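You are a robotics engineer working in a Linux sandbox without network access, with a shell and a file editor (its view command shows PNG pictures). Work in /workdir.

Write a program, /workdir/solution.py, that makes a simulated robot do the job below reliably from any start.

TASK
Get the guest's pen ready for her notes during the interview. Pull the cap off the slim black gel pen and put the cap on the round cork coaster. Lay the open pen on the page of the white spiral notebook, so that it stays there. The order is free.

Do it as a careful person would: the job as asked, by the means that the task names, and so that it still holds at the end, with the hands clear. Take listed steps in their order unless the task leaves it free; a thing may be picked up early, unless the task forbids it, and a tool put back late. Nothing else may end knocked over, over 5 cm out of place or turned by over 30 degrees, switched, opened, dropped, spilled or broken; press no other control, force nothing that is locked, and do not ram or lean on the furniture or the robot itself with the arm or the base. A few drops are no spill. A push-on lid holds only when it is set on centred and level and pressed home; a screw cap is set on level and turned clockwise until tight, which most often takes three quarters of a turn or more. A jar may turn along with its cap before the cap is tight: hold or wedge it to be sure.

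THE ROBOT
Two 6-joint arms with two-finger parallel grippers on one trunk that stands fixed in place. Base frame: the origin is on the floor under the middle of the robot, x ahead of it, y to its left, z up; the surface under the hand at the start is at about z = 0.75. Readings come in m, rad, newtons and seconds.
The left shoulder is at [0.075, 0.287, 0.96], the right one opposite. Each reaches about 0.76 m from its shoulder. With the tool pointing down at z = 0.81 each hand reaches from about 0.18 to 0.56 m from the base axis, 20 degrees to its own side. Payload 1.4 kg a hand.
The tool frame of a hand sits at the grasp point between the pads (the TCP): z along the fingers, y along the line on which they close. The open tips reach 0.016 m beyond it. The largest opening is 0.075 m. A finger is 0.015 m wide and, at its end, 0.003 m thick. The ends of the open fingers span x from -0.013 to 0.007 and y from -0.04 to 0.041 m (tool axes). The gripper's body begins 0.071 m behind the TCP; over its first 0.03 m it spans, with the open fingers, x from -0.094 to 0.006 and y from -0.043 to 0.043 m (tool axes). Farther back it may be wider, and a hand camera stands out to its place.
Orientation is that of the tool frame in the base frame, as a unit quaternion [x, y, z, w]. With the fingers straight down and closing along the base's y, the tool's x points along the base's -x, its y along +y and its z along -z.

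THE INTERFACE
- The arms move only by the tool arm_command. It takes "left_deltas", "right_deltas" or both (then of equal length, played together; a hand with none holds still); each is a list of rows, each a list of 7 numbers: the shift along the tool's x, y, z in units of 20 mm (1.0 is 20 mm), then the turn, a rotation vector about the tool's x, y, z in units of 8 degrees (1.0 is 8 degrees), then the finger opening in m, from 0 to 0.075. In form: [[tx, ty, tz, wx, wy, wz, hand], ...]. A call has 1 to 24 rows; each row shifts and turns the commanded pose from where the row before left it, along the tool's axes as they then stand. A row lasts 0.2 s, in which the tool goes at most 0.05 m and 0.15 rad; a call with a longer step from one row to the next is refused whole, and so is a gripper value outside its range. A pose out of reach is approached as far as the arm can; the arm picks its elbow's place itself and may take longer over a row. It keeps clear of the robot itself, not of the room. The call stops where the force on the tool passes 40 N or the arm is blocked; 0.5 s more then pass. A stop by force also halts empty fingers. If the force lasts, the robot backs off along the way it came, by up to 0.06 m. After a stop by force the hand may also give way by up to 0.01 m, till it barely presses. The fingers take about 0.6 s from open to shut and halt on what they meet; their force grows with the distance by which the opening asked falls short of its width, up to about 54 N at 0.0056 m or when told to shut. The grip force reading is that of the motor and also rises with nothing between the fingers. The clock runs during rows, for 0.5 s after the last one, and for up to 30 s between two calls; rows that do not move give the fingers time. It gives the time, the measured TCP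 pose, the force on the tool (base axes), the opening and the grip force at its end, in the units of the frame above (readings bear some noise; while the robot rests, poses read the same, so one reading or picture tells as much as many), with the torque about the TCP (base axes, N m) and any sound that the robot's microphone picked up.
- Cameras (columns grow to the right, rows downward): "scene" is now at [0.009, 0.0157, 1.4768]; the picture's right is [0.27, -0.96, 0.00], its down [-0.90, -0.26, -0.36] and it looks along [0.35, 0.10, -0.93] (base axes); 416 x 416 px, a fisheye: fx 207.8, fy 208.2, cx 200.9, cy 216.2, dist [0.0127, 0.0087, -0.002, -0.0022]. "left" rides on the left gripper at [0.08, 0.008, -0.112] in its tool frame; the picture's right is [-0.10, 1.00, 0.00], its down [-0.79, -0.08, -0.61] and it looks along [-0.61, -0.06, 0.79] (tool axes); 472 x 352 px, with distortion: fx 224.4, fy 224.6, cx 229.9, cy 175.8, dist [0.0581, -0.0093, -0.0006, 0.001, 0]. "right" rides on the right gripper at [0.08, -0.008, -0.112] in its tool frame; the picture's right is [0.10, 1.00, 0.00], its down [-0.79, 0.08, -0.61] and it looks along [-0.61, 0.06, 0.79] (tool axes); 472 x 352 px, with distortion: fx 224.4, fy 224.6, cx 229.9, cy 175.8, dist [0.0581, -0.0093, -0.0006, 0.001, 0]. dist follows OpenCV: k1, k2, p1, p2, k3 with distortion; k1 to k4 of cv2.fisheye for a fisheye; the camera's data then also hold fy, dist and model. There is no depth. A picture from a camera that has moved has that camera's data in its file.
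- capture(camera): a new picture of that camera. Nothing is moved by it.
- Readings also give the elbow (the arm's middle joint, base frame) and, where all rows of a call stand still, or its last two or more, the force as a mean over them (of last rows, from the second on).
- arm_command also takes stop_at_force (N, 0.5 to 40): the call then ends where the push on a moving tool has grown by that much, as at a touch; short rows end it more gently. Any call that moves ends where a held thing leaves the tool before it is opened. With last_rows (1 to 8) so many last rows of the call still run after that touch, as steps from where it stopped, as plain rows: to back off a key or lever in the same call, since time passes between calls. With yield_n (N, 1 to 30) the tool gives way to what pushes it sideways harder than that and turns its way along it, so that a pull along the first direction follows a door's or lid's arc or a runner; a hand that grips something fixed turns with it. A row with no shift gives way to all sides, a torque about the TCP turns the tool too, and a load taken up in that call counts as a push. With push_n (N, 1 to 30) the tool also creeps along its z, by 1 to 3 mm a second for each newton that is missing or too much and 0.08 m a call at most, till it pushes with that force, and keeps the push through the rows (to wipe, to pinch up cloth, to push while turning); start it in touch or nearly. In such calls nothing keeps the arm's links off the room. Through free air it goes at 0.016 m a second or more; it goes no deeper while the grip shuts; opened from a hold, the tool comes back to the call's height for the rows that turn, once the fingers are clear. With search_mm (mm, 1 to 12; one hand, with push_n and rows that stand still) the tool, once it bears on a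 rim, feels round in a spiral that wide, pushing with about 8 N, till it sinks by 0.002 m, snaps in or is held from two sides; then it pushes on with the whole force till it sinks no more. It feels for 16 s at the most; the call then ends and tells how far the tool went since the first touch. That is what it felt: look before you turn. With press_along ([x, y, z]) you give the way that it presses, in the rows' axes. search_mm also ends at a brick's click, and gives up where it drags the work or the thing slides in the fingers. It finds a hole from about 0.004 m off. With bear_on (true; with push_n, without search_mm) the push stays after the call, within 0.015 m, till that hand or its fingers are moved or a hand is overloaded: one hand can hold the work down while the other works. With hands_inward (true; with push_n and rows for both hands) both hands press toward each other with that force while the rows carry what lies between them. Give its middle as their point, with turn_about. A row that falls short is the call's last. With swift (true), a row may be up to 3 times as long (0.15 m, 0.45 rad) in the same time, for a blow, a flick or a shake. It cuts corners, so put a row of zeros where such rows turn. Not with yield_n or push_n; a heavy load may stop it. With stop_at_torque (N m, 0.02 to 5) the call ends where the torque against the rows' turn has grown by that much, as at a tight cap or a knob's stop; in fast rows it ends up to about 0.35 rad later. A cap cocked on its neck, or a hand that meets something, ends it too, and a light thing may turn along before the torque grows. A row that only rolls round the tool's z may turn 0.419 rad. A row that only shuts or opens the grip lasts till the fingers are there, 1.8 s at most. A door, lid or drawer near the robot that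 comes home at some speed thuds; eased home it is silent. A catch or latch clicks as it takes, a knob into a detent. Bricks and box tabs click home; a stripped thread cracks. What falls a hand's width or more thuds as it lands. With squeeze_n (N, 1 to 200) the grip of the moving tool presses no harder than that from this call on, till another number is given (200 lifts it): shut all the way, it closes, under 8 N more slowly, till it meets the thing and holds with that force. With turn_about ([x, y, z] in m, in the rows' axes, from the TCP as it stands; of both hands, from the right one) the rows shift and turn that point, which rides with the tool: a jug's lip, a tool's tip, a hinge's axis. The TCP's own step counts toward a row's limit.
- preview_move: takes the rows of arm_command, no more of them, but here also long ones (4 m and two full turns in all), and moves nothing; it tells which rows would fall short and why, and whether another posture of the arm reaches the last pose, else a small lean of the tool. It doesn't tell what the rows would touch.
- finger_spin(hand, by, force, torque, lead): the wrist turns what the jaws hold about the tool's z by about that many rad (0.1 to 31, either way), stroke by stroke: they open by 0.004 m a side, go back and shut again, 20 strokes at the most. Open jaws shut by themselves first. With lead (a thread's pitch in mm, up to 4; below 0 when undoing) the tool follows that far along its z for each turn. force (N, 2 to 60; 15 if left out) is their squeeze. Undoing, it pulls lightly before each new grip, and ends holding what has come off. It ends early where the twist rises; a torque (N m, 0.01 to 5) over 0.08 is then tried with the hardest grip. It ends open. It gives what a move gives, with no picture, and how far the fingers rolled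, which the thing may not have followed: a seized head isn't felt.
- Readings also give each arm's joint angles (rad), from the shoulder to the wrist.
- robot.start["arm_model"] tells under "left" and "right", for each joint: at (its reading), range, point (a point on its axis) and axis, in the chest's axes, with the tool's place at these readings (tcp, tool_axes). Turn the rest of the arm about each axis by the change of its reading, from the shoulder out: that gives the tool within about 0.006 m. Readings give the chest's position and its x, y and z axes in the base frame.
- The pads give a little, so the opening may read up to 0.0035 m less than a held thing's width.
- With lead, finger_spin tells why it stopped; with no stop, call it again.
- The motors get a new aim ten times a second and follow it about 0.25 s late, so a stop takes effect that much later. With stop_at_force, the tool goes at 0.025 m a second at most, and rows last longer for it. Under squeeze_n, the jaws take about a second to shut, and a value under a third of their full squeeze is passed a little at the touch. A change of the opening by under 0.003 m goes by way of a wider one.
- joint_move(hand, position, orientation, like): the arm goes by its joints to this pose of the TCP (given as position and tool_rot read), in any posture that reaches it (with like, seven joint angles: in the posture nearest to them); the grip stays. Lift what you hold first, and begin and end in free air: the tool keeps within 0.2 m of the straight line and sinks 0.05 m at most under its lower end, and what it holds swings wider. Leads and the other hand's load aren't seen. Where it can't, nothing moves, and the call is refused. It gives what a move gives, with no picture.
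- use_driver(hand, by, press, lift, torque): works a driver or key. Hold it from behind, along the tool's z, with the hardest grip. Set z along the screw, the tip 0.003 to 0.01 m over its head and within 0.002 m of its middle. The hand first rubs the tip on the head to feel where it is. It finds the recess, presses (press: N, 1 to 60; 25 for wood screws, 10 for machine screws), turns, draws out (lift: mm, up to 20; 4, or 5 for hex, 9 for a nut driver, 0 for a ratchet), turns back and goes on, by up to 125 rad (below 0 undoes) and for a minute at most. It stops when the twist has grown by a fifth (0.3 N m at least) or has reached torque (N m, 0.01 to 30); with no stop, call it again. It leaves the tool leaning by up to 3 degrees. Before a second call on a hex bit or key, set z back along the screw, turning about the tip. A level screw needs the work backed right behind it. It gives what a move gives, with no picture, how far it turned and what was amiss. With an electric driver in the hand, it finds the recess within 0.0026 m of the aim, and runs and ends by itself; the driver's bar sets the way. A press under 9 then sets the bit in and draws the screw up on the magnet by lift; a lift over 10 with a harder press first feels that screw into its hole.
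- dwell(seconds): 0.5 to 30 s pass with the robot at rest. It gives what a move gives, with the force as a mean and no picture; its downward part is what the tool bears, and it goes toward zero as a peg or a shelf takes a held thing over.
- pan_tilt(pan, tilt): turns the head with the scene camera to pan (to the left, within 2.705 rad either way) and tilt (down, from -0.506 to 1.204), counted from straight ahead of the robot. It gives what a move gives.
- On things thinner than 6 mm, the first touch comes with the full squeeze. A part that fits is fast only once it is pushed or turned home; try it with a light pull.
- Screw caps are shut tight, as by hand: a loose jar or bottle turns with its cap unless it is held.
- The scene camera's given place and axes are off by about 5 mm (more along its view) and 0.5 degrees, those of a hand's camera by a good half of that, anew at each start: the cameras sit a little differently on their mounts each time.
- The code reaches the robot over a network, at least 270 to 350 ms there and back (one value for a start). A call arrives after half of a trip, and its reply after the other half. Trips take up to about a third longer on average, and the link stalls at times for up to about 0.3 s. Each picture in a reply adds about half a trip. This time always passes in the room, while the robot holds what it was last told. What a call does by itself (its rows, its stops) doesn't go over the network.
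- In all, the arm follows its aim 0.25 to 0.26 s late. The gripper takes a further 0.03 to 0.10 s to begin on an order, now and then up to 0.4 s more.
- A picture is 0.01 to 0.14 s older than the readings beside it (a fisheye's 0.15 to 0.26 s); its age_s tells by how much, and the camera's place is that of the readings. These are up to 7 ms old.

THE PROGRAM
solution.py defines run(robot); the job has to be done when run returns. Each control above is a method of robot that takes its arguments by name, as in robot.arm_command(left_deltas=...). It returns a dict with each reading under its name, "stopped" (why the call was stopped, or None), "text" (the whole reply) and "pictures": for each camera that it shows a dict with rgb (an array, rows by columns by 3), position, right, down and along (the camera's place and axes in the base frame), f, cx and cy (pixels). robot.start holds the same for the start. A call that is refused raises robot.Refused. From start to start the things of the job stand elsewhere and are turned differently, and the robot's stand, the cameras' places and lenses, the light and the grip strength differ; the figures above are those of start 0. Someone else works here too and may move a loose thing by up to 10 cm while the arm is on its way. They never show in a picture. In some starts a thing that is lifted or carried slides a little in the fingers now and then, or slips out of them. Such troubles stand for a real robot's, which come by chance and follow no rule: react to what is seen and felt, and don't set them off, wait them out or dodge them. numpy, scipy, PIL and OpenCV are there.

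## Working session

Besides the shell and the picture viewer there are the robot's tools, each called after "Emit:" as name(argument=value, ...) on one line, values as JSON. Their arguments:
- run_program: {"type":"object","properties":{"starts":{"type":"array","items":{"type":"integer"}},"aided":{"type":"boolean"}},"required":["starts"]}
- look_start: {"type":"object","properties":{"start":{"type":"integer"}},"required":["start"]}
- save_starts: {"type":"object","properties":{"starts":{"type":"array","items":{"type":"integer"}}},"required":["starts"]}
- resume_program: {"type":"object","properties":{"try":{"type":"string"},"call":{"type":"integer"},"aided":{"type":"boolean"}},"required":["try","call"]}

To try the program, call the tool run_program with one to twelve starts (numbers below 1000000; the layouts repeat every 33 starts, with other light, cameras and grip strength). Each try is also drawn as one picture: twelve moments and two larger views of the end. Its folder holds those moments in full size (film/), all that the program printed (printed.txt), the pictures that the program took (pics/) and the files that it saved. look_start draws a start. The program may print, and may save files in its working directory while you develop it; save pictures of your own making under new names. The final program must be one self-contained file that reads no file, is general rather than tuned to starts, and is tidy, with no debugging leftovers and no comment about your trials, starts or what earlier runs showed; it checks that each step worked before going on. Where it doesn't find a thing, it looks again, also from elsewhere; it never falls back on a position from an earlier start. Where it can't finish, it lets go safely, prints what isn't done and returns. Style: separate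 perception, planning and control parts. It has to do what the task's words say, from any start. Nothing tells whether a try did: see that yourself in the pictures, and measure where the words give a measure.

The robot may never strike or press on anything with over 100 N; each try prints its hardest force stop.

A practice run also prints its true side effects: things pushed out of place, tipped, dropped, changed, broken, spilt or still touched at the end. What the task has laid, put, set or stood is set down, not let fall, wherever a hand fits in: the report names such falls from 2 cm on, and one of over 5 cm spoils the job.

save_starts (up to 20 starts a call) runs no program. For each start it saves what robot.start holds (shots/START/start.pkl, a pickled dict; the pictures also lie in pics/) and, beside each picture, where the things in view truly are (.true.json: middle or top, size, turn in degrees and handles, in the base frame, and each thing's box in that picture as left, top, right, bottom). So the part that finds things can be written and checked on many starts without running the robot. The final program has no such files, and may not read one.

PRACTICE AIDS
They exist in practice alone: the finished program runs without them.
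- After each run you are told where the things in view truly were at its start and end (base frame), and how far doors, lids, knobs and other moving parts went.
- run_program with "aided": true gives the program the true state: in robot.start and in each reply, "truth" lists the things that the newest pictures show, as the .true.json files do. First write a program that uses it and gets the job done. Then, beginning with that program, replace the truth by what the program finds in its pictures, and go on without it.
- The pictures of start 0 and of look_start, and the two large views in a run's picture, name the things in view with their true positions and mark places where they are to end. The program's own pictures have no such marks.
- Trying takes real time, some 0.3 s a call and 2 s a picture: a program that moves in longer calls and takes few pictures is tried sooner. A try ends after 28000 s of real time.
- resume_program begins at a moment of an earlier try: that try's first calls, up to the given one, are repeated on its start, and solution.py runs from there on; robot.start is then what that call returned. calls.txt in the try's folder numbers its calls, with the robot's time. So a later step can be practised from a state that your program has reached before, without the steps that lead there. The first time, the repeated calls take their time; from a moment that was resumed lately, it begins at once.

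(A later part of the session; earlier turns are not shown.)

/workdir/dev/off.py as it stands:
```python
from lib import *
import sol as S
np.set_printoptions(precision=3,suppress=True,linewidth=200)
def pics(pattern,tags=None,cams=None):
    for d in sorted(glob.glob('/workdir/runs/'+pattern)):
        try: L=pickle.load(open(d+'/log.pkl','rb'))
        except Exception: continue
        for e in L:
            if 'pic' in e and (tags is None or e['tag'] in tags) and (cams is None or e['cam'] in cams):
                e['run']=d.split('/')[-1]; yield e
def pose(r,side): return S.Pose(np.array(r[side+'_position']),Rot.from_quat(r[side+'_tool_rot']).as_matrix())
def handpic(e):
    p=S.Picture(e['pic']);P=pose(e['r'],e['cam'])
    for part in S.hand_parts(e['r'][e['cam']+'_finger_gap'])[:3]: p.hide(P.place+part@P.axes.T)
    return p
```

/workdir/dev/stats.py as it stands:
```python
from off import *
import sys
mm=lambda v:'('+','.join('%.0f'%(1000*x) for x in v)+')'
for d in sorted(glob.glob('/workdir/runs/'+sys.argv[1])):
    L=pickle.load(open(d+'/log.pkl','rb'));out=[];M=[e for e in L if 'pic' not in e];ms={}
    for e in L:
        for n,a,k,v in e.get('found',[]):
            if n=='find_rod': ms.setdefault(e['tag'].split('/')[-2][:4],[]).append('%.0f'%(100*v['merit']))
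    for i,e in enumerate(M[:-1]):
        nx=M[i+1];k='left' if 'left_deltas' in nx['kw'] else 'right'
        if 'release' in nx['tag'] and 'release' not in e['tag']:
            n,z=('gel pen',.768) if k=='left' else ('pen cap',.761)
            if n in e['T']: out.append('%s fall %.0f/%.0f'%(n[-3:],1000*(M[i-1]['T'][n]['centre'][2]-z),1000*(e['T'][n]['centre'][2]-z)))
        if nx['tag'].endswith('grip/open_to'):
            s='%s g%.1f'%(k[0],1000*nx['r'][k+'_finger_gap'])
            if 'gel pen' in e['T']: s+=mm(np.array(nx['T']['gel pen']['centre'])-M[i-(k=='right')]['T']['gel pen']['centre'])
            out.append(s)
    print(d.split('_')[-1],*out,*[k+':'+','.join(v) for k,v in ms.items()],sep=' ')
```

Emit:
run_program(starts=[7,8,12,19,23,26], aided=true)

```text
start 7: the program ran to its end; ended at 257 s after 121 calls; force stops 0; side effects: none; picture: runs/010_start7/film.png
truly, at the start (base frame, m): gel pen middle [0.52, -0.139, 0.755], turned -120.0 degrees; coaster middle [0.463, -0.327, 0.753], turned -79.0 degrees; spiral notebook middle [0.651, 0.027, 0.761], turned 45.0 degrees; lid middle [0.29, -0.43, 0.96], turned 20.0 degrees; water bottle middle [0.29, -0.43, 0.856], turned 20.0 degrees; tall glass middle [0.36, -0.53, 0.825], turned 0.0 degrees; mug middle [0.37, -0.69, 0.797], turned -160.0 degrees; dial middle [0.52, -0.62, 0.798], turned to 0.0 degrees (shut 0.0, open 355.0); kitchen timer middle [0.52, -0.62, 0.767], turned 10.0 degrees; sponge middle [0.6, -0.49, 0.766]; pen cap middle [0.582, -0.176, 0.756], turned -120.0 degrees
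truly, at the end (base frame, m): gel pen middle [0.611, 0.021, 0.768], turned -118.0 degrees; coaster middle [0.463, -0.327, 0.753], turned -79.0 degrees; spiral notebook middle [0.651, 0.027, 0.761], turned 45.0 degrees; lid middle [0.29, -0.43, 0.96], turned 20.0 degrees; water bottle middle [0.29, -0.43, 0.856], turned 20.0 degrees; tall glass middle [0.36, -0.53, 0.825], turned 0.0 degrees; mug middle [0.37, -0.69, 0.797], turned -160.0 degrees; dial middle [0.52, -0.62, 0.798], turned to 0.0 degrees (shut 0.0, open 355.0); pen cap middle [0.472, -0.339, 0.763], turned -112.0 degrees; kitchen timer middle [0.52, -0.62, 0.767], turned 10.0 degrees; sponge middle [0.6, -0.49, 0.766]
truly, parts that move: dial turns from 0 (shut) to 355 (open) degrees: 0 at the start, 0 to 0 on the way, 0 at the end; guest boom forearm turns from 0 (shut) to 45 (open) degrees: -0 at the start, -0 to -0 on the way, -0 at the end; guest boom arm turns from 0 (shut) to 45 (open) degrees: -0 at the start, -0 to -0 on the way, -0 at the end; guest shock mount turns from 0 (shut) to 20 (open) degrees: -0 at the start, -0 to -0 on the way, -0 at the end; guest microphone clamp slides from -2 (shut) to 3 (open) mm: -0 at the start, -0 to -0 on the way, -0 at the end; guest pop screen turns from 0 (shut) to 150 (open) degrees: -0 at the start, -0 to -0 on the way, -0 at the end
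Setback: the right hand lost its hold.
Setback: the right hand lost its hold.
Done.
calls 121 t 256 cpu 26

start 8: the program ran to its end; ended at 195 s after 86 calls; force stops 0; side effects: none; picture: runs/010_start8/film.png
truly, at the start (base frame, m): gel pen middle [0.47, -0.089, 0.755], turned -120.0 degrees; coaster middle [0.432, -0.281, 0.753], turned -10.0 degrees; spiral notebook middle [0.601, 0.077, 0.761], turned 45.0 degrees; lid middle [0.24, -0.38, 0.96], turned 20.0 degrees; water bottle middle [0.24, -0.38, 0.856], turned 20.0 degrees; pen cap middle [0.532, -0.126, 0.756], turned -120.0 degrees; tall glass middle [0.31, -0.48, 0.825], turned 0.0 degrees; guest pop screen middle [0.716, 0.331, 1.06], turned to -0.0 degrees (shut 0.0, open 150.0); guest microphone middle [0.786, 0.294, 0.982], turned -28.0 degrees
truly, at the end (base frame, m): gel pen middle [0.601, 0.079, 0.768], turned 63.0 degrees; coaster middle [0.432, -0.281, 0.753], turned -10.0 degrees; spiral notebook middle [0.601, 0.077, 0.761], turned 45.0 degrees; lid middle [0.24, -0.38, 0.96], turned 20.0 degrees; tall glass middle [0.31, -0.48, 0.825], turned 0.0 degrees; water bottle middle [0.24, -0.38, 0.856], turned 20.0 degrees; mug middle [0.32, -0.64, 0.797], turned -160.0 degrees; dial middle [0.47, -0.57, 0.798], turned to 0.0 degrees (shut 0.0, open 355.0); kitchen timer middle [0.47, -0.57, 0.767], turned 10.0 degrees; pen cap middle [0.442, -0.279, 0.761], turned -114.0 degrees; sponge middle [0.55, -0.44, 0.766]; highlighter cap middle [0.634, -0.454, 0.759], turned 98.0 degrees
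truly, parts that move: guest pop screen turns from 0 (shut) to 150 (open) degrees: -0 at the start, -0 to -0 on the way, -0 at the end; dial turns from 0 (shut) to 355 (open) degrees: 0 at the start, 0 to 0 on the way, 0 at the end; guest boom forearm turns from 0 (shut) to 45 (open) degrees: -0 at the start, -0 to -0 on the way, -0 at the end; guest boom arm turns from 0 (shut) to 45 (open) degrees: -0 at the start, -0 to -0 on the way, -0 at the end; guest shock mount turns from 0 (shut) to 20 (open) degrees: -0 at the start, -0 to -0 on the way, -0 at the end
Done.
calls 86 t 194 cpu 21

start 12: the program ran to its end; ended at 188 s after 83 calls; force stops 0; side effects: none; picture: runs/010_start12/film.png
truly, at the start (base frame, m): gel pen middle [0.52, -0.139, 0.755], turned -120.0 degrees; coaster middle [0.551, -0.317, 0.753], turned 173.0 degrees; spiral notebook middle [0.651, 0.027, 0.761], turned 45.0 degrees; lid middle [0.29, -0.43, 0.96], turned 20.0 degrees; tall glass middle [0.36, -0.53, 0.825], turned 0.0 degrees; water bottle middle [0.29, -0.43, 0.856], turned 20.0 degrees; mug middle [0.37, -0.69, 0.797], turned -160.0 degrees; dial middle [0.52, -0.62, 0.798], turned to 0.0 degrees (shut 0.0, open 355.0); kitchen timer middle [0.52, -0.62, 0.767], turned 10.0 degrees; sponge middle [0.6, -0.49, 0.766]; highlighter cap middle [0.684, -0.504, 0.759], turned 98.0 degrees
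truly, at the end (base frame, m): gel pen middle [0.627, 0.036, 0.768], turned -118.0 degrees; coaster middle [0.551, -0.317, 0.753], turned 173.0 degrees; spiral notebook middle [0.651, 0.027, 0.761], turned 45.0 degrees; lid middle [0.29, -0.43, 0.96], turned 20.0 degrees; water bottle middle [0.29, -0.43, 0.856], turned 20.0 degrees; tall glass middle [0.36, -0.53, 0.825], turned 0.0 degrees; mug middle [0.37, -0.69, 0.797], turned -160.0 degrees; dial middle [0.52, -0.62, 0.798], turned to 0.0 degrees (shut 0.0, open 355.0); kitchen timer middle [0.52, -0.62, 0.767], turned 10.0 degrees; sponge middle [0.6, -0.49, 0.766]; pen cap middle [0.55, -0.311, 0.762], turned -107.0 degrees
truly, parts that move: dial turns from 0 (shut) to 355 (open) degrees: 0 at the start, 0 to 0 on the way, 0 at the end; guest boom forearm turns from 0 (shut) to 45 (open) degrees: -0 at the start, -0 to -0 on the way, -0 at the end; guest boom arm turns from 0 (shut) to 45 (open) degrees: -0 at the start, -0 to -0 on the way, -0 at the end; guest shock mount turns from 0 (shut) to 20 (open) degrees: -0 at the start, -0 to -0 on the way, -0 at the end; guest microphone clamp slides from -2 (shut) to 3 (open) mm: -0 at the start, -0 to -0 on the way, -0 at the end; guest pop screen turns from 0 (shut) to 150 (open) degrees: -0 at the start, -0 to -0 on the way, -0 at the end
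Done.
calls 83 t 188 cpu 17

start 19: the program ran to its end; ended at 190 s after 86 calls; force stops 0; side effects: none; picture: runs/010_start19/film.png
truly, at the start (base frame, m): gel pen middle [0.47, -0.189, 0.755], turned -120.0 degrees; coaster middle [0.536, -0.403, 0.753], turned 16.0 degrees; spiral notebook middle [0.601, -0.023, 0.761], turned 45.0 degrees; water bottle middle [0.24, -0.48, 0.856], turned 20.0 degrees; pen cap middle [0.532, -0.226, 0.756], turned -120.0 degrees; sponge middle [0.55, -0.54, 0.766]; highlighter cap middle [0.634, -0.554, 0.759], turned 98.0 degrees; guest pop screen middle [0.716, 0.231, 1.06], turned to -0.0 degrees (shut 0.0, open 150.0); marker pen middle [0.69, -0.49, 0.758], turned 85.0 degrees
truly, at the end (base frame, m): gel pen middle [0.599, -0.035, 0.768], turned 68.0 degrees; coaster middle [0.536, -0.403, 0.753], turned 16.0 degrees; spiral notebook middle [0.601, -0.023, 0.761], turned 45.0 degrees; lid middle [0.24, -0.48, 0.96], turned 20.0 degrees; water bottle middle [0.24, -0.48, 0.856], turned 20.0 degrees; tall glass middle [0.31, -0.58, 0.825], turned 0.0 degrees; mug middle [0.32, -0.74, 0.797], turned -160.0 degrees; dial middle [0.47, -0.67, 0.798], turned to 0.0 degrees (shut 0.0, open 355.0); kitchen timer middle [0.47, -0.67, 0.767], turned 10.0 degrees; pen cap middle [0.53, -0.407, 0.761], turned -114.0 degrees; sponge middle [0.55, -0.54, 0.766]; highlighter cap middle [0.634, -0.554, 0.759], turned 98.0 degrees
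truly, parts that move: guest pop screen turns from 0 (shut) to 150 (open) degrees: -0 at the start, -0 to -0 on the way, -0 at the end; dial turns from 0 (shut) to 355 (open) degrees: 0 at the start, 0 to 0 on the way, 0 at the end; guest boom forearm turns from 0 (shut) to 45 (open) degrees: -0 at the start, -0 to -0 on the way, -0 at the end; guest boom arm turns from 0 (shut) to 45 (open) degrees: -0 at the start, -0 to -0 on the way, -0 at the end; guest shock mount turns from 0 (shut) to 20 (open) degrees: -0 at the start, -0 to -0 on the way, -0 at the end; guest microphone clamp slides from -2 (shut) to 3 (open) mm: -0 at the start, -0 to -0 on the way, -0 at the end
Done.
calls 86 t 189 cpu 16

start 23: the program ran to its end; ended at 224 s after 102 calls; force stops 0; side effects: none; picture: runs/010_start23/film.png
truly, at the start (base frame, m): gel pen middle [0.52, -0.139, 0.755], turned -120.0 degrees; coaster middle [0.527, -0.284, 0.753], turned 126.0 degrees; spiral notebook middle [0.651, 0.027, 0.761], turned 45.0 degrees; lid middle [0.29, -0.43, 0.96], turned 20.0 degrees; water bottle middle [0.29, -0.43, 0.856], turned 20.0 degrees; tall glass middle [0.36, -0.53, 0.825], turned 0.0 degrees; mug middle [0.37, -0.69, 0.797], turned -160.0 degrees; dial middle [0.52, -0.62, 0.798], turned to 0.0 degrees (shut 0.0, open 355.0); kitchen timer middle [0.52, -0.62, 0.767], turned 10.0 degrees; sponge middle [0.6, -0.49, 0.766]
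truly, at the end (base frame, m): gel pen middle [0.627, 0.024, 0.768], turned 65.0 degrees; coaster middle [0.527, -0.284, 0.753], turned 126.0 degrees; spiral notebook middle [0.651, 0.027, 0.761], turned 45.0 degrees; lid middle [0.29, -0.43, 0.96], turned 20.0 degrees; water bottle middle [0.29, -0.43, 0.856], turned 20.0 degrees; tall glass middle [0.36, -0.53, 0.825], turned 0.0 degrees; mug middle [0.37, -0.69, 0.797], turned -160.0 degrees; dial middle [0.52, -0.62, 0.798], turned to 0.0 degrees (shut 0.0, open 355.0); kitchen timer middle [0.52, -0.62, 0.767], turned 10.0 degrees; sponge middle [0.6, -0.49, 0.766]; pen cap middle [0.528, -0.289, 0.761], turned -111.0 degrees
truly, parts that move: dial turns from 0 (shut) to 355 (open) degrees: 0 at the start, 0 to 0 on the way, 0 at the end; guest boom forearm turns from 0 (shut) to 45 (open) degrees: -0 at the start, -0 to -0 on the way, -0 at the end; guest boom arm turns from 0 (shut) to 45 (open) degrees: -0 at the start, -0 to -0 on the way, -0 at the end; guest shock mount turns from 0 (shut) to 20 (open) degrees: -0 at the start, -0 to -0 on the way, -0 at the end; guest microphone clamp slides from -2 (shut) to 3 (open) mm: -0 at the start, -0 to -0 on the way, -0 at the end; guest pop screen turns from 0 (shut) to 150 (open) degrees: -0 at the start, -0 to -0 on the way, -0 at the end
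Setback: the right hand lost its hold.
Done.
calls 102 t 223 cpu 25

start 26: the program ran to its end; ended at 181 s after 80 calls; force stops 0; side effects: none; picture: runs/010_start26/film.png
truly, at the start (base frame, m): gel pen middle [0.52, -0.089, 0.755], turned -120.0 degrees; coaster middle [0.689, -0.241, 0.753], turned 20.0 degrees; spiral notebook middle [0.651, 0.077, 0.761], turned 45.0 degrees; lid middle [0.29, -0.38, 0.96], turned 20.0 degrees; water bottle middle [0.29, -0.38, 0.856], turned 20.0 degrees; pen cap middle [0.582, -0.126, 0.756], turned -120.0 degrees; tall glass middle [0.36, -0.48, 0.825], turned 0.0 degrees; sponge middle [0.6, -0.44, 0.766]; marker pen cap middle [0.693, -0.385, 0.759], turned 85.0 degrees; dial middle [0.52, -0.57, 0.798], turned to 0.0 degrees (shut 0.0, open 355.0)
truly, at the end (base frame, m): gel pen middle [0.628, 0.087, 0.768], turned -116.0 degrees; coaster middle [0.692, -0.242, 0.753], turned 20.0 degrees; spiral notebook middle [0.651, 0.077, 0.761], turned 45.0 degrees; lid middle [0.29, -0.38, 0.96], turned 20.0 degrees; water bottle middle [0.29, -0.38, 0.856], turned 20.0 degrees; tall glass middle [0.36, -0.48, 0.825], turned 0.0 degrees; mug middle [0.37, -0.64, 0.797], turned -160.0 degrees; dial middle [0.52, -0.57, 0.798], turned to 0.0 degrees (shut 0.0, open 355.0); kitchen timer middle [0.52, -0.57, 0.767], turned 10.0 degrees; sponge middle [0.6, -0.44, 0.766]
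truly, parts that move: dial turns from 0 (shut) to 355 (open) degrees: 0 at the start, 0 to 0 on the way, 0 at the end; guest boom forearm turns from 0 (shut) to 45 (open) degrees: -0 at the start, -0 to -0 on the way, -0 at the end; guest boom arm turns from 0 (shut) to 45 (open) degrees: -0 at the start, -0 to -0 on the way, -0 at the end; guest shock mount turns from 0 (shut) to 20 (open) degrees: -0 at the start, -0 to -0 on the way, -0 at the end; guest microphone clamp slides from -2 (shut) to 3 (open) mm: -0 at the start, -0 to -0 on the way, -0 at the end; guest boom swivel turns from 0 (shut) to 40 (open) degrees: -0 at the start, -0 to -0 on the way, -0 at the end; guest pop screen turns from 0 (shut) to 150 (open) degrees: -0 at the start, -0 to -0 on the way, -0 at the end
Done.
calls 80 t 180 cpu 16
```

```bash
cd /workdir/dev; python3 stats.py '010*'
```

```text
start12 r g12.7(0,0,1) l g9.9(0,1,0) cap fall 2/4 pen fall 11/13 gues:85 insp:93,96,68 foll:71,54,67,65 hold:57 take:81,80,72,80
start19 r g12.5(4,9,1) l g9.7(0,0,0) cap fall 1/3 pen fall 10/11 gues:79 insp:88,104,64 foll:67,64,64,61 hold:53 take:79,77,70,70
start23 r g12.6(0,0,1) r g12.4(1,1,1) l g9.7(0,-1,0) cap fall 1/2 pen fall 7/7 gues:84 insp:94,93,105,65 foll:71,55,67,66,70,53,53,64 hold:57 take:81,80,78,80
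start26 r g12.5(0,-1,1) l g9.7(0,0,1) cap fall 4/5 pen fall 11/15 gues:74 insp:89,100,57 foll:63,51,65,66 hold:41 take:77,80,73,60
start7 r g12.5(0,-1,1) r g9.9(0,-1,1) r g9.9(-3,-4,1) l g10.3(0,0,0) cap fall 2/4 pen fall 9/12 gues:90 insp:94,92,92,85,55 foll:68,57,68,66,66,52,62,64,67,53,62,63 hold:57 take:80,80,74,76
start8 r g13.1(2,4,1) l g10.2(0,0,0) cap fall 2/3 pen fall 10/17 gues:85 insp:93,107,54,51,58 foll:68,53,64,62 hold:53 take:79,75,74,74
```

```bash
cd /workdir; wc -l src/*; cat src/a_head.py src/b_perc.py src/b_rod.py
```

```text
  133 src/a_head.py
   52 src/b_perc.py
  165 src/b_rod.py
   60 src/b_tab.py
  211 src/c_plan.py
  188 src/d_ctl.py
  383 src/e_job.py
 1192 total
"""Uncap the gel pen, put its cap on the cork coaster and lay the pen on the notebook.

Lengths are in metres and places in the base frame unless a name says otherwise.
"""
import itertools
from collections import namedtuple

import cv2
import numpy as np
from scipy.ndimage import gaussian_filter1d
from scipy.optimize import least_squares
from scipy.spatial.transform import Rotation

# ======================================================================================
# The things and the hand
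# ======================================================================================

UP = np.array([0.0, 0.0, 1.0])
TABLE_Z = 0.75
COASTER_Z = TABLE_Z + 0.006
COASTER_RADIUS = 0.05
PAGE_Z = TABLE_Z + 0.012
PAGE_HALF = np.array([0.14, 0.105])
ROD_RADIUS = 0.006

# Pen and cap are rods. Stations along them count from the pen's metal point.
Section = namedtuple('Section', 'start end light')
POINT = Section(0.0, 0.015, True)
RUBBER = Section(0.015, 0.058, False)
BARREL = Section(0.058, 0.102, True)
NECK = Section(0.102, 0.122, True)
SHELL = Section(0.102, 0.144, False)
CAPPED_PEN = (POINT, RUBBER, BARREL, SHELL)
OPEN_PEN = (POINT, RUBBER, BARREL, NECK)
CAP = (SHELL,)
OUTLINE = ((0.0, 0.015, 0.016, 0.035, 0.057, 0.059, 0.101, 0.103, 0.135, 0.144),
           (0.0006, 0.0036, 0.0043, 0.0055, 0.0056, 0.0052, 0.0052, 0.006, 0.0058, 0.0045))

Sighting = namedtuple('Sighting', 'rod merit')

# Where the fingers hold a rod, in tool axes, and the stations at which they take the pen.
GRIP_POINT = np.array([0.0, 0.0, 0.009])
CAP_GRIP = 0.130
PEN_GRIP = 0.042
# Things are carried low, and pointing a little to the right suits both arms.
CARRY_Z = TABLE_Z + 0.045
WORK_HEADING = -25


def middle_of(shape):
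    return (shape[0].start + shape[-1].end) / 2


def ends_of(shape):
    return np.array([shape[0].start, shape[-1].end])


def unit(vectors):
    return vectors / np.linalg.norm(vectors, axis=-1, keepdims=True)


def square_to(way, towards):
    """The unit vector square to way that lies nearest to towards."""
    return unit(towards - (towards @ way) * way)


def heading_of(vector):
    return np.degrees(np.arctan2(vector[1], vector[0]))


def way_of(heading):
    return np.array([np.cos(np.radians(heading)), np.sin(np.radians(heading)), 0.0])


def at_height(point, height):
    return np.array([point[0], point[1], height])


def corners(xs, ys, zs):
    return np.array(list(itertools.product(xs, ys, zs)))


class Rod(namedtuple('Rod', 'origin way')):
    """The axis of the pen or the cap: station zero and the direction of rising stations."""

    def at(self, station):
        return self.origin + np.multiply.outer(station, self.way)

    def laid(self, station, floor):
        """This rod lying level on a floor, with that station straight below where it is."""
        way = square_to(UP, self.way)
        return Rod(at_height(self.at(station), floor + ROD_RADIUS) - station * way, way)


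class Pose(namedtuple('Pose', 'place axes')):
    """A tool frame; the columns of axes are its x, y and z."""

    def shifted(self, shift):
        return Pose(self.place + shift, self.axes)

    def to_base(self, rod):
        return Rod(self.place + self.axes @ rod.origin, self.axes @ rod.way)

    def to_tool(self, rod):
        return Rod((rod.origin - self.place) @ self.axes, rod.way @ self.axes)


class Disc(namedtuple('Disc', 'middle radius')):
    """A round place to lay things on; the middle lies in its top."""

    def margin(self, points):
        return self.radius - np.linalg.norm((points - self.middle)[..., :2], axis=-1)


class Page(namedtuple('Page', 'middle heading')):
    """The notebook's page; the heading is that of its long side."""

    def margin(self, points):
        sides = np.column_stack([way_of(self.heading), way_of(self.heading + 90)])
        return (PAGE_HALF - np.abs((points - self.middle) @ sides)).min(axis=-1)


def hand_parts(gap):
    """Corner points, in tool axes, of the two fingers, the rail behind them and the camera."""
    fingers = [np.vstack([corners((-0.008, 0.008), side * (gap / 2 + np.array([0, 0.004])), (0.016,)),
                          corners((-0.03, 0.008), side * (gap / 2 + np.array([0, 0.025])), (-0.052, -0.071))])
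               for side in (1, -1)]
    rail = corners((-0.094, 0.008), (-0.045, 0.045), (-0.066, -0.1))
    camera = np.array([(x, y, z) for y in (-0.029, 0.029)
                       for x, z in ((0.097, -0.099), (0.111, -0.118), (0.078, -0.144), (0.0, -0.125))])
    return fingers + [rail, camera]


# ======================================================================================
# Perception
# ======================================================================================

class Picture:
    """A camera picture with its lens, its place and a mask of what the robot hides."""

    def __init__(self, data):
        self.rgb = np.asarray(data['rgb'], np.float32)
        self.tone = np.log(self.rgb.mean(axis=2) + 8.0)
        self.place = np.asarray(data['position'], float)
        self.axes = np.column_stack([data['right'], data['down'], data['along']]).astype(float)
        self.focal = np.array([data['f'], data.get('fy', data['f'])])
        self.centre = np.array([data['cx'], data['cy']])
        self.fisheye = data.get('model') == 'fisheye'
        self.dist = np.asarray(data.get('dist', np.zeros(5)), float)
        self.hidden = np.zeros(self.tone.shape, np.uint8)

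    def project(self, points):
        x, y, z = np.moveaxis((points - self.place) @ self.axes, -1, 0)
        k = self.dist
        if self.fisheye:
            off = np.hypot(x, y) + 1e-9
            angle = np.arctan2(off, z)
            scale = angle * np.polyval([k[3], k[2], k[1], k[0], 1], angle ** 2) / off
            u, v = x * scale, y * scale
        else:
            a, b = x / np.maximum(z, 0.005), y / np.maximum(z, 0.005)
            r2 = np.minimum(a * a + b * b, 4.0)
            scale = np.polyval([k[4], k[1], k[0], 1], r2) + 2 * (k[2] * b + k[3] * a)
            u, v = a * scale + k[3] * r2, b * scale + k[2] * r2
        return np.stack([u, v], axis=-1) * self.focal + self.centre

    def hide(self, points):
        """Mask the convex body that these points span."""
        hull = cv2.convexHull(np.round(self.project(points)).astype(np.int32))
        cv2.fillConvexPoly(self.hidden, hull, 1)
        cv2.polylines(self.hidden, [hull], True, 1, 5)

    def sample(self, layer, points):
        """Values of a layer at a 2-d array of points, and which of the points are in view."""
        pixels = self.project(points).astype(np.float32)
        values = cv2.remap(layer, pixels, None, cv2.INTER_LINEAR, borderMode=cv2.BORDER_REPLICATE)
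        return values, cv2.remap(self.hidden, pixels, None, cv2.INTER_NEAREST, borderValue=1) == 0


def grid_points(middle, along, across, half_along, half_across, step):
    """A plane of points: columns run along, rows across, the middle is the middle one."""
    cols, rows = (step * np.arange(-round(h / step), round(h / step) + 1) for h in (half_along, half_across))
    return middle + cols[None, :, None] * along + rows[:, None, None] * across


def cells(length, step):
    return max(1, round(length / step)) | 1


def shifted(layer, step, along, across=0.0):
    """What a layer holds at an offset from each cell."""
    return np.roll(layer, (-round(across / step), -round(along / step)), axis=(0, 1))


def pen_evidence(tone, seen, shape, step):
    """How well a pen that runs along the columns fits with its middle at each cell, up to 1.

    Each section has to stand out evenly from both its flanks, and the tone has to step
    the right way between light and dark sections.
    """
    middle = middle_of(shape)
    core = cv2.blur(tone, (cells(0.005, step),) * 2)
    left, right = (core - shifted(core, step, 0, side * 0.0095) for side in (1, -1))
    ridge = np.tanh(np.maximum(np.minimum(left, right), np.minimum(-left, -right)) / 0.2) * seen
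    rise = np.tanh((shifted(core, step, 0.005) - shifted(core, step, -0.005)) / 0.4) * seen
    slack = np.ones((1, cells(0.008, step)))
    terms = [(middle_of([POINT]), cv2.dilate(ridge, slack))]
    for before, section in zip(shape, shape[1:]):
        span = cells(section.end - section.start - 0.014, step)
        terms.append((middle_of([section]), cv2.blur(ridge - np.abs(rise), (span, 1))))
        if before.light != section.light:
            terms.append((section.start, cv2.dilate(rise if section.light else -rise, slack)))
    beyond = cv2.blur(np.maximum(ridge, 0), (cells(0.012, step), 1))
    overrun = sum(shifted(beyond, step, side * (middle + 0.014)) for side in (1, -1)) / 2
    total = sum(shifted(layer * seen, step, station - middle) for station, layer in terms)
    in_view = sum(shifted(seen, step, station - middle) for station, _ in terms)
    return (total - overrun) / np.maximum(0.7 * in_view + 0.3 * len(terms), 0.75 * len(terms))


def cap_evidence(tone, seen, shape, step):
    """The same for the loose cap: a dark tube with darker rims, which both end with it."""
    half = (shape[0].end - shape[0].start) / 2
    fine = cv2.blur(tone, (cells(0.007, step), 1))
    seen = cv2.erode(seen.astype(np.uint8), np.ones((cells(0.005, step),) * 2))
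    rims = []
    for side in (1, -1):
        outer, inner = (np.tanh((shifted(fine, step, 0, side * off) - fine) / 0.12) for off in (0.006, -0.004))
        rim = cv2.dilate(0.3 * outer + 0.7 * np.minimum(outer, inner), np.ones((cells(0.003, step), 1)))
        rims.append(shifted(rim * seen, step, 0, side * 0.005))
    both = np.minimum(*rims)
    beyond = cv2.blur(np.maximum(both, 0), (cells(0.015, step), 1))
    overrun = np.maximum(*(shifted(beyond, step, side * (half + 0.016)) for side in (1, -1)))
    band = cv2.blur(tone, (cells(0.003, step), cells(0.011, step)))
    ends = sum(shifted(cv2.dilate(np.tanh((shifted(band, step, side * 0.007) - band) / 0.2),
                                  np.ones((1, cells(0.007, step)))), step, side * (half - 0.002)) for side in (1, -1))
    paleness = np.maximum(band - np.percentile(tone[::4, ::4], 35) - 0.25, 0)
    border = cv2.blur(shifted(tone, step, 0, 0.011) - shifted(tone, step, 0, -0.011), (cells(0.06, step), 1))
    return (cv2.blur(0.8 * both - 0.7 * paleness, (cells(2 * half, step), 1)) + 0.1 * ends
            - 0.5 * overrun - 0.6 * np.maximum(np.abs(border) - 0.35, 0))


def search_rod(picture, shape, middle, reach, normal, way, spread, count=1):
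    """The likeliest rods in a plane within reach of a point, best first, as (evidence, rod)."""
    step, evidence_of = (0.001, cap_evidence) if shape == CAP else (max(0.0015, reach / 100), pen_evidence)
    half = (shape[-1].end - shape[0].start) / 2
    peaks = []
    for angle in np.arange(-spread, spread + 1, 4):
        along = Rotation.from_rotvec(np.radians(angle) * normal).apply(way)
        points = grid_points(middle, along, np.cross(normal, along), reach + half + 0.03, reach + 0.015, step)
        evidence = evidence_of(*picture.sample(picture.tone, points), shape, step)
        evidence[((points - middle) ** 2).sum(axis=2) > reach ** 2] = -1
        cell = np.unravel_index(evidence.argmax(), evidence.shape)
        peaks.append((float(evidence[cell]), Rod(points[cell] - middle_of(shape) * along, along)))
    best = []
    for evidence, rod in sorted(peaks, key=lambda peak: -peak[0]):
        if len(best) < count and all(np.linalg.norm(rod.origin - other.origin) > 0.012 for _, other in best):
            best.append((evidence, rod))
    return best


def rod_surface(rod, eye, station, turn):
    """Points on the rod's skin; turn 0 faces the eye and a quarter turn is the outline."""
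    across = unit(np.cross(rod.way, eye - rod.origin))
    station, turn = np.broadcast_arrays(station, turn)
    outward = np.cos(turn)[..., None] * np.cross(across, rod.way) + np.sin(turn)[..., None] * across
    return rod.at(station) + np.interp(station, *OUTLINE)[..., None] * outward


def rod_edges(picture, shape, rod, window):
    """Edges seen near the rod's outline and rings: stations, turns, sight plane normals, weights."""
    offsets = np.arange(-window, window, 0.0002)
    across = unit(np.cross(rod.way, picture.place - rod.origin))
    edges = []

    def probe(station, turn, line, search_way, edge_way, sign, weight):
        tone, seen = picture.sample(picture.tone, line[:, None] + offsets[:, None] * search_way)
        level = np.exp(tone).mean(axis=0)
        slope = gaussian_filter1d(level, 2.0, order=1, mode='nearest')
        strength = np.abs(slope) if sign == 0 else sign * slope
        peak = np.argmax(strength * (1 - 0.5 * (offsets / window) ** 2))
        if seen.all() and strength[peak] > 0:
            ray = rod_surface(rod, picture.place, station, turn) + offsets[peak] * search_way - picture.place
            clarity = np.tanh(strength[peak] / level[peak] / 0.04)
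            edges.append((station, turn, unit(np.cross(ray, edge_way)), weight * clarity))

    for section in shape:
        for station in np.arange(section.start + 0.007, section.end - 0.003, 0.005):
            for turn in (np.pi / 2, -np.pi / 2):
                line = rod_surface(rod, picture.place, station + np.linspace(-0.003, 0.003, 9), turn)
                probe(station, turn, line, across, rod.way, 0, 0.7 if section.light else 0.5)
    for before, after in zip(shape, shape[1:]):
        if before.light != after.light:
            line = rod_surface(rod, picture.place, after.start, np.linspace(-0.5, 0.5, 7))
            probe(after.start, 0.0, line, 2.5 * rod.way, across, 1 if after.light else -1, 2.5)
    return tuple(np.array(column) for column in zip(*edges))


def fit_rod(picture, shape, guess, start, normal, height_doubt, tilt_doubt):
    """Fit a rod's axis to its edges, from start on, near the plane of the guess: (support, rod)."""
    middle = middle_of(shape)
    axes = np.array([guess.way, np.cross(normal, guess.way), normal])
    doubts = np.array([0.03, 0.03, height_doubt, 0.3, tilt_doubt])

    def rod_of(x):
        way = unit(guess.way + x[3:] @ axes[1:])
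        return Rod(guess.at(middle) + x[:3] @ axes - middle * way, way)

    def pixels_off(x, stations, turns, normals, _):
        rays = unit(rod_surface(rod_of(x), picture.place, stations, turns) - picture.place)
        return (rays * normals).sum(axis=1) * picture.focal[0]

    def misfit(x, *edges):
        off = pixels_off(x, *edges)
        return np.r_[edges[3] * off / (1 + off ** 2) ** 0.3, x / doubts]

    x = np.r_[axes @ (start.at(middle) - guess.at(middle)), axes[1:] @ start.way]
    for window in (0.004, 0.003, 0.002):
        edges = rod_edges(picture, shape, rod_of(x), window)
        if not edges:
            return 0.0, start
        x = least_squares(misfit, x, x_scale=doubts, args=edges, ftol=1e-4).x
    return float(edges[3] ** 2 @ np.exp(-pixels_off(x, *edges) ** 2 / 2)), rod_of(x)


def find_rod(picture, shape, guess, reach, spread, lying=True, doubts=(0.006, 0.06)):
    """The best sighting of a rod within reach (m) and spread (degrees) of a guess; its merit goes up to 1.

    The doubts tell how far the rod may be out of the guess's plane, in metres and radians.
    """
    station = middle_of(shape)
    middle = guess.at(station)
    normal = square_to(guess.way, UP if lying else picture.place - middle)
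    if shape == CAP:
        [(evidence, rod)] = search_rod(picture, shape, middle, reach, normal, guess.way, min(spread, 90))
        return Sighting(rod, evidence + 0.12)
    skin = 0.004 * normal
    slack = max(0.012, 0.06 * (picture.place - middle) @ normal)
    fits = [fit_rod(picture, shape, guess, guess, normal, *doubts)]
    for height in (-slack, 0, slack):
        for _, rod in search_rod(picture, shape, middle + height * normal + skin, reach, normal, guess.way, spread, 3):
            start = Rod(rod.origin - skin, rod.way)
            fits.append(fit_rod(picture, shape, Rod(start.origin - height * normal, rod.way), start, normal, *doubts))
    sightings = []
    for support, rod in fits:
        plane = square_to(rod.way, normal)
        [(evidence, _)] = search_rod(picture, shape, rod.at(station) + skin, 0.004, plane, rod.way, 0)
        sightings.append(Sighting(rod, 0.4 * evidence + support / 50))
    return max(sightings, key=lambda sighting: sighting.merit)
```

```bash
cd /workdir; cat src/b_tab.py src/c_plan.py
```

```text
def table_view(picture, middle, half, step):
    """The picture laid flat on a level square: points, colours without cast, and what is in view."""
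    points = grid_points(middle, way_of(0), way_of(90), half, half, step)
    logs = np.log(picture.rgb + 8.0)
    usable = (picture.rgb.min(axis=2) > 20) & (picture.rgb.max(axis=2) < 250)
    cast = np.median((logs - logs.mean(axis=2, keepdims=True))[usable], axis=0) if usable.any() else 0
    colours, seen = picture.sample(cv2.GaussianBlur(logs - cast, (0, 0), 0.6), points)
    return points, colours, seen


def best_overlap(matches, seen, inside, surround):
    """Where an outline covers the most matching cells and the fewest others: (share, cell)."""
    good, bad = (matches & seen).astype(np.float32), (~matches & seen).astype(np.float32)
    inside, surround = inside.astype(np.float32), surround.astype(np.float32)
    score = (cv2.filter2D(good, -1, inside - surround, borderType=cv2.BORDER_CONSTANT)
             - cv2.filter2D(bad, -1, inside, borderType=cv2.BORDER_CONSTANT)) / inside.sum()
    cell = np.unravel_index(cv2.GaussianBlur(score, (0, 0), 2).argmax(), score.shape)
    return score[cell], cell


def cork_cells(colours):
    red, green, blue = np.moveaxis(cv2.blur(colours, (3, 3)), -1, 0)
    warmth = red - blue
    return (warmth > 0.25) & (red - green > 0.15 * warmth) & (red - green < 0.7 * warmth)


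def find_coaster(picture, near, reach, least_share):
    """The cork-coloured disc within reach of a point, or None if less than a share of it shows."""
    step = 0.002
    points, colours, seen = table_view(picture, at_height(near, COASTER_Z), reach + COASTER_RADIUS, step)
    margin = Disc(np.zeros(3), COASTER_RADIUS).margin(grid_points(0, way_of(0), way_of(90), 0.07, 0.07, step))
    share, cell = best_overlap(cork_cells(colours), seen, margin > 0, (margin < 0) & (margin > -0.02))
    return Disc(points[cell], COASTER_RADIUS) if share > least_share else None


def find_page(picture, near, reach, least_share):
    """The white rectangle of the page within reach of a point, or None if less than a share of it shows."""
    step = 0.004
    points, colours, seen = table_view(picture, at_height(near, PAGE_Z), reach + PAGE_HALF[0], step)
    if not seen.any():
        return None
    whiteness = np.exp(colours.min(axis=2))
    dark, bright = np.percentile(whiteness[seen], (30, 98))
    white = whiteness > dark + 0.65 * (bright - dark)
    cells = grid_points(0, way_of(0), way_of(90), 0.21, 0.21, step)
    fits = []
    for heading in range(-90, 90, 3):
        margin = Page(np.zeros(3), heading).margin(cells)
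        fits.append((*best_overlap(white, seen, margin > 0, (margin < 0) & (margin > -0.025)), heading))
    share, cell, heading = max(fits)
    return Page(points[cell], heading) if share > least_share else None


def bears_something(picture, place):
    """Whether something dark lies on the coaster or the page, well inside its rim."""
    points, colours, seen = table_view(picture, place.middle, 0.18, 0.002)
    tone = cv2.blur(colours[..., 0], (3, 3))[seen & (place.margin(points) > 0.014)]
    return tone.size > 0 and tone.min() < np.median(tone) - 0.35


# ======================================================================================
# Planning
# ======================================================================================

class Arm:
    """The kinematics of one arm, for many postures at once."""

    ELBOW = 2

    def __init__(self, start, side):
        model = start['arm_model'][side]
        chest, axes = np.array(start['chest position']), np.array(start['chest axes'])
        self.used = [i for i, axis in enumerate(model['axis']) if any(axis)]
        self.rest = np.array(model['at'])[self.used]
        self.limits = np.array(model['range'])[self.used].T
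        self.pivots = np.array(model['point'])[self.used] @ axes + chest
        self.spins = unit(np.array(model['axis'])[self.used] @ axes)
        self.tool = Pose(np.array(model['tcp']) @ axes + chest, (np.array(model['tool_axes']) @ axes).T)
        self.foot = at_height(self.pivots[0], 0.0)
        self.inward = -np.sign(self.foot[1])

    def forward(self, joints):
        """Tool places, tool axes, joint pivots and joint axes for rows of joint angles."""
        turn, shift = np.tile(np.eye(3), (len(joints), 1, 1)), np.zeros(3)
        pivots, spins = [], []
        for pivot, spin, angles in zip(self.pivots, self.spins, (joints - self.rest).T):
            pivots.append(turn @ pivot + shift)
            spins.append(turn @ spin)
            turn = turn @ Rotation.from_rotvec(np.outer(angles, spin)).as_matrix()
            shift = pivots[-1] - turn @ pivot
        return turn @ self.tool.place + shift, turn @ self.tool.axes, np.stack(pivots, 1), np.stack(spins, 1)

    def inverse(self, places, axes, start):
        """Joint angles for tool poses, by damped least squares from a start, and which are met."""
        joints = np.tile(start, (len(places), 1))
        for _ in range(25):
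            now_places, now_axes, pivots, spins = self.forward(joints)
            turns = Rotation.from_matrix(axes @ now_axes.transpose(0, 2, 1)).as_rotvec()
            error = np.hstack([places - now_places, 0.2 * turns])
            met = np.linalg.norm(error, axis=1) < 1e-4
            if met.all():
                break
            rates = np.concatenate([np.cross(spins, now_places[:, None] - pivots), 0.2 * spins], axis=2)
            step = (rates @ np.linalg.solve(rates.transpose(0, 2, 1) @ rates + 1e-4 * np.eye(6), error[..., None]))
            step = step[..., 0] / np.maximum(1, np.abs(step).max(axis=1) / 0.4)
            joints = np.clip(joints + step, *self.limits)
        return joints, met

    def reaches(self, places, axes, bend=0.68):
        """Which poses the arm takes clear of its joint stops and with the elbow bent enough to be steady."""
        joints, met = self.inverse(np.asarray(places), np.asarray(axes), self.rest)
        free = np.minimum(joints - self.limits[0], self.limits[1] - joints).min(axis=1)
        return met & (free > 0.08) & (joints[:, self.ELBOW] > bend)

    def bodies(self, joints, gap):
        """Convex sets of points that cover the arm and its hand."""
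        place, axes, pivots, _ = (value[0] for value in self.forward(joints[None]))
        bones = np.vstack([pivots[1:], place - 0.1 * axes[:, 2]])
        ball = 0.048 * unit(np.delete(corners(*[(-1, 0, 1)] * 3), 13, axis=0))
        links = [point + ball for a, b in zip(bones, bones[1:]) for point in np.linspace(a, b, 8)]
        return links + [place + part @ axes.T for part in hand_parts(gap)]


def hand_axes(way, pitch, roll=0.0):
    """Tool axes with the jaws astride a direction; pitch points the fingers along it, roll leans them about it."""
    top = square_to(way, UP)
    lean = Rotation.from_euler('XY', [roll, -pitch], degrees=True).as_matrix()
    return np.column_stack([way, np.cross(top, way), top]) @ lean @ np.diag([-1.0, 1.0, -1.0])


def body_clearance(axes):
    """How far the rail and the camera stay above the grip point, if the hand is tilted more than it reads."""
    body = np.vstack(hand_parts(0.0)[2:]) - GRIP_POINT
    return (body @ axes[2] - 0.13 * np.linalg.norm(body, axis=1)).min()


def pose_with(point, axes, in_tool=GRIP_POINT):
    """The tool pose that has a point at given tool coordinates."""
    return Pose(point - axes @ in_tool, axes)


def first_reachable(arm, poses, headroom=0.0):
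    """The index of the first pose that the arm reaches, also by the headroom higher up, or None."""
    for begin in range(0, len(poses), 150):
        places, axes = (np.array(column) for column in zip(*poses[begin:begin + 150]))
        good = arm.reaches(places, axes)
        if headroom and good.any():
            good &= arm.reaches(places + headroom * UP, axes)
        if good.any():
            return begin + int(good.argmax())
    return None


def plan_high(arm, bearing, radius):
    """A pose above everything on the table, at a bearing from straight ahead towards the other arm."""
    way = way_of(arm.inward * bearing)
    poses = [Pose(arm.foot + radius * way + 1.03 * UP, hand_axes(way, pitch)) for pitch in range(4, 40, 2)]
    return poses[first_reachable(arm, poses) or 0]


def plan_view(arm, point, way, distance):
    """A pose from which the hand's camera looks along a rod that lies round a point, or None."""
    outward = heading_of(point - arm.foot)
    turn = (heading_of(way) - outward + 180) % 360 - 180
    turn -= 180 * np.sign(turn) * (abs(turn) > 100)
    options = sorted((pitch + 0.4 * abs(turn) * share + 0.7 * roll + 600 * back, pitch, roll, share, back)
                     for pitch in range(8, 38, 4) for roll in (0, 10, 20)
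                     for share in (0, 0.5, 1) for back in (0, 0.03, 0.06, 0.1))
    poses = []
    for _, pitch, roll, share, back in options:
        facing = way_of(outward + turn * (1 - share))
        axes = hand_axes(facing, pitch, -np.sign(turn) * roll)
        poses.append(pose_with(point - back * facing, axes, np.array([-0.003, 0.0, distance])))
    index = first_reachable(arm, poses)
    return None if index is None else poses[index]


def plan_pick(arm, rod, station, either_way):
    """How to lean the hand to take a lying rod at a station, as (turn, pitch, roll), or None."""
    outward = square_to(UP, rod.at(station) - arm.foot)
    options = sorted((abs(pitch - 16) + 2 * max(0, pitch - 25) + roll ** 2 / 10 + abs(skew)
                      - 15 * way_of(heading_of(rod.way) + flip) @ outward, (flip + skew, pitch, roll))
                     for flip in ((0, 180) if either_way else (0,)) for skew in (0, 12, -12)
                     for pitch in range(-11, 38, 3) for roll in (0, 7, -7, 14, -14, 20, -20)
                     if body_clearance(hand_axes(way_of(0), pitch, roll)) > 0.004)
    for spare in (0.018, 0.0):
        poses = [pick_pose(rod, station, lean).shifted(spare * outward) for _, lean in options]
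        index = first_reachable(arm, poses, 0.03)
        if index is not None:
            return options[index][1]
    return None


def pick_pose(rod, station, lean):
    turn, pitch, roll = lean
    return pose_with(rod.at(station), hand_axes(way_of(heading_of(rod.way) + turn), pitch, roll))


def plan_lay(arm, load, shape, place):
    """The pose that lays a held rod, given in tool axes, well inside a place: (cost, pose) or None.

    The hand stays upright, and the rod level and handy for both arms, as far as the reach allows.
    """
    spots = grid_points(place.middle, way_of(0), way_of(90), 0.13, 0.13, 0.01).reshape(-1, 3)
    spots = spots[place.margin(spots) > 0.018]
    fingers = np.vstack(hand_parts(0.015)[:2])
    middle = load.at(middle_of(shape))
    outward = heading_of(place.middle - arm.foot)
    off_centre = np.linalg.norm(spots - place.middle, axis=1) / place.margin(place.middle)
    clearance, lean = (-0.008, 45) if shape == CAP else (0.002, 24)
    options = []
    for facing, pitch, roll in itertools.product([WORK_HEADING, *(outward + np.arange(-80, 81, 20))],
                                                 range(-12, 49, 4), np.linspace(-lean, lean, 7)):
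        axes = hand_axes(way_of(facing), pitch, roll)
        ends = (load.at(ends_of(shape)) - middle) @ axes.T
        rise = max(ROD_RADIUS - ends[:, 2].min(), -((fingers - middle) @ axes[2]).min())
        if rise > 0.021 or body_clearance(axes) < clearance:
            continue
        margin = place.margin(spots[:, None] + ends).min(axis=1)
        places = spots + rise * UP - axes @ middle
        aligned = (axes @ load.way) @ way_of(WORK_HEADING)
        turn = np.arccos(np.clip(aligned if shape == CAPPED_PEN else abs(aligned), -1, 1))
        costs = (2 * off_centre + 3 * np.exp(-margin / 0.015) + 80 * rise + 2 * abs(load.way @ axes[2])
                 + 0.6 * turn + (roll / 30) ** 2)
        wrists = np.linalg.norm((places - 0.24 * axes[:, 2] - arm.foot)[:, :2], axis=1)
        keep = (margin > 0.004) & (wrists < 0.54)
        options += [(cost, Pose(point, axes)) for cost, point in zip(costs[keep], places[keep])]
    options.sort(key=lambda option: option[0])
    index = first_reachable(arm, [pose for _, pose in options], 0.03)
    return None if index is None else options[index]


def barrel_pose(pen, pitch):
    """The left hand's pose round the rubber grip of a pen that the right hand holds up."""
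    return pose_with(pen.at(PEN_GRIP), hand_axes(pen.way, pitch, -45), np.array([0.0, 0.0, 0.006]))


def barrel_view(pen, distance):
    """The left hand's pose for a nearly square look at a pen that the right hand holds up."""
    return pose_with(pen.at(0.06), hand_axes(pen.way, 10, -45), np.array([0.03 - 0.35 * distance, 0.0, distance]))


def plan_barrel_pitch(left, page):
    """The angle between the left hand and the pen that later lets it lay the pen level on the page."""
    pen = Rod(np.zeros(3), way_of(0))
    options = [(np.inf, 28)]
    for pitch in (20, 24, 28, 32):
        load = barrel_pose(pen, pitch).to_tool(pen)
        plan = plan_lay(left, load, OPEN_PEN, page)
        if plan:
            options.append((plan[0] + pitch / 30, pitch))
    return min(options)[1]


def plan_meeting(left, right, load, lay, barrel_pitch):
    """The right hand's pose that holds the pen up for the left, over where it lay if it can, or None."""
    pitch = np.degrees(np.arcsin(load.way[2]))
    options = sorted((np.hypot(dx, dy) + abs(heading - heading_of(lay.way)) / 600, dx, dy, heading)
                     for dx in np.arange(-0.2, 0.11, 0.02) for dy in np.arange(-0.1, 0.21, 0.02)
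                     for heading in (-30, -20, -10, 0))
    for _, dx, dy, heading in options:
        way = way_of(heading)
        cap = at_height(lay.at(PEN_GRIP) + (dx, dy, 0), CARRY_Z) + (CAP_GRIP - PEN_GRIP) * way
        hold = pose_with(cap, hand_axes(way, pitch, 45), load.at(CAP_GRIP))
        pen = hold.to_base(load)
        if (left.reaches(*zip(barrel_pose(pen, barrel_pitch), barrel_view(pen, 0.055)), bend=0.85).all()
                and right.reaches(*zip(hold, hold.shifted(0.05 * way)), bend=0.8).all()):
            return hold
    return None
```

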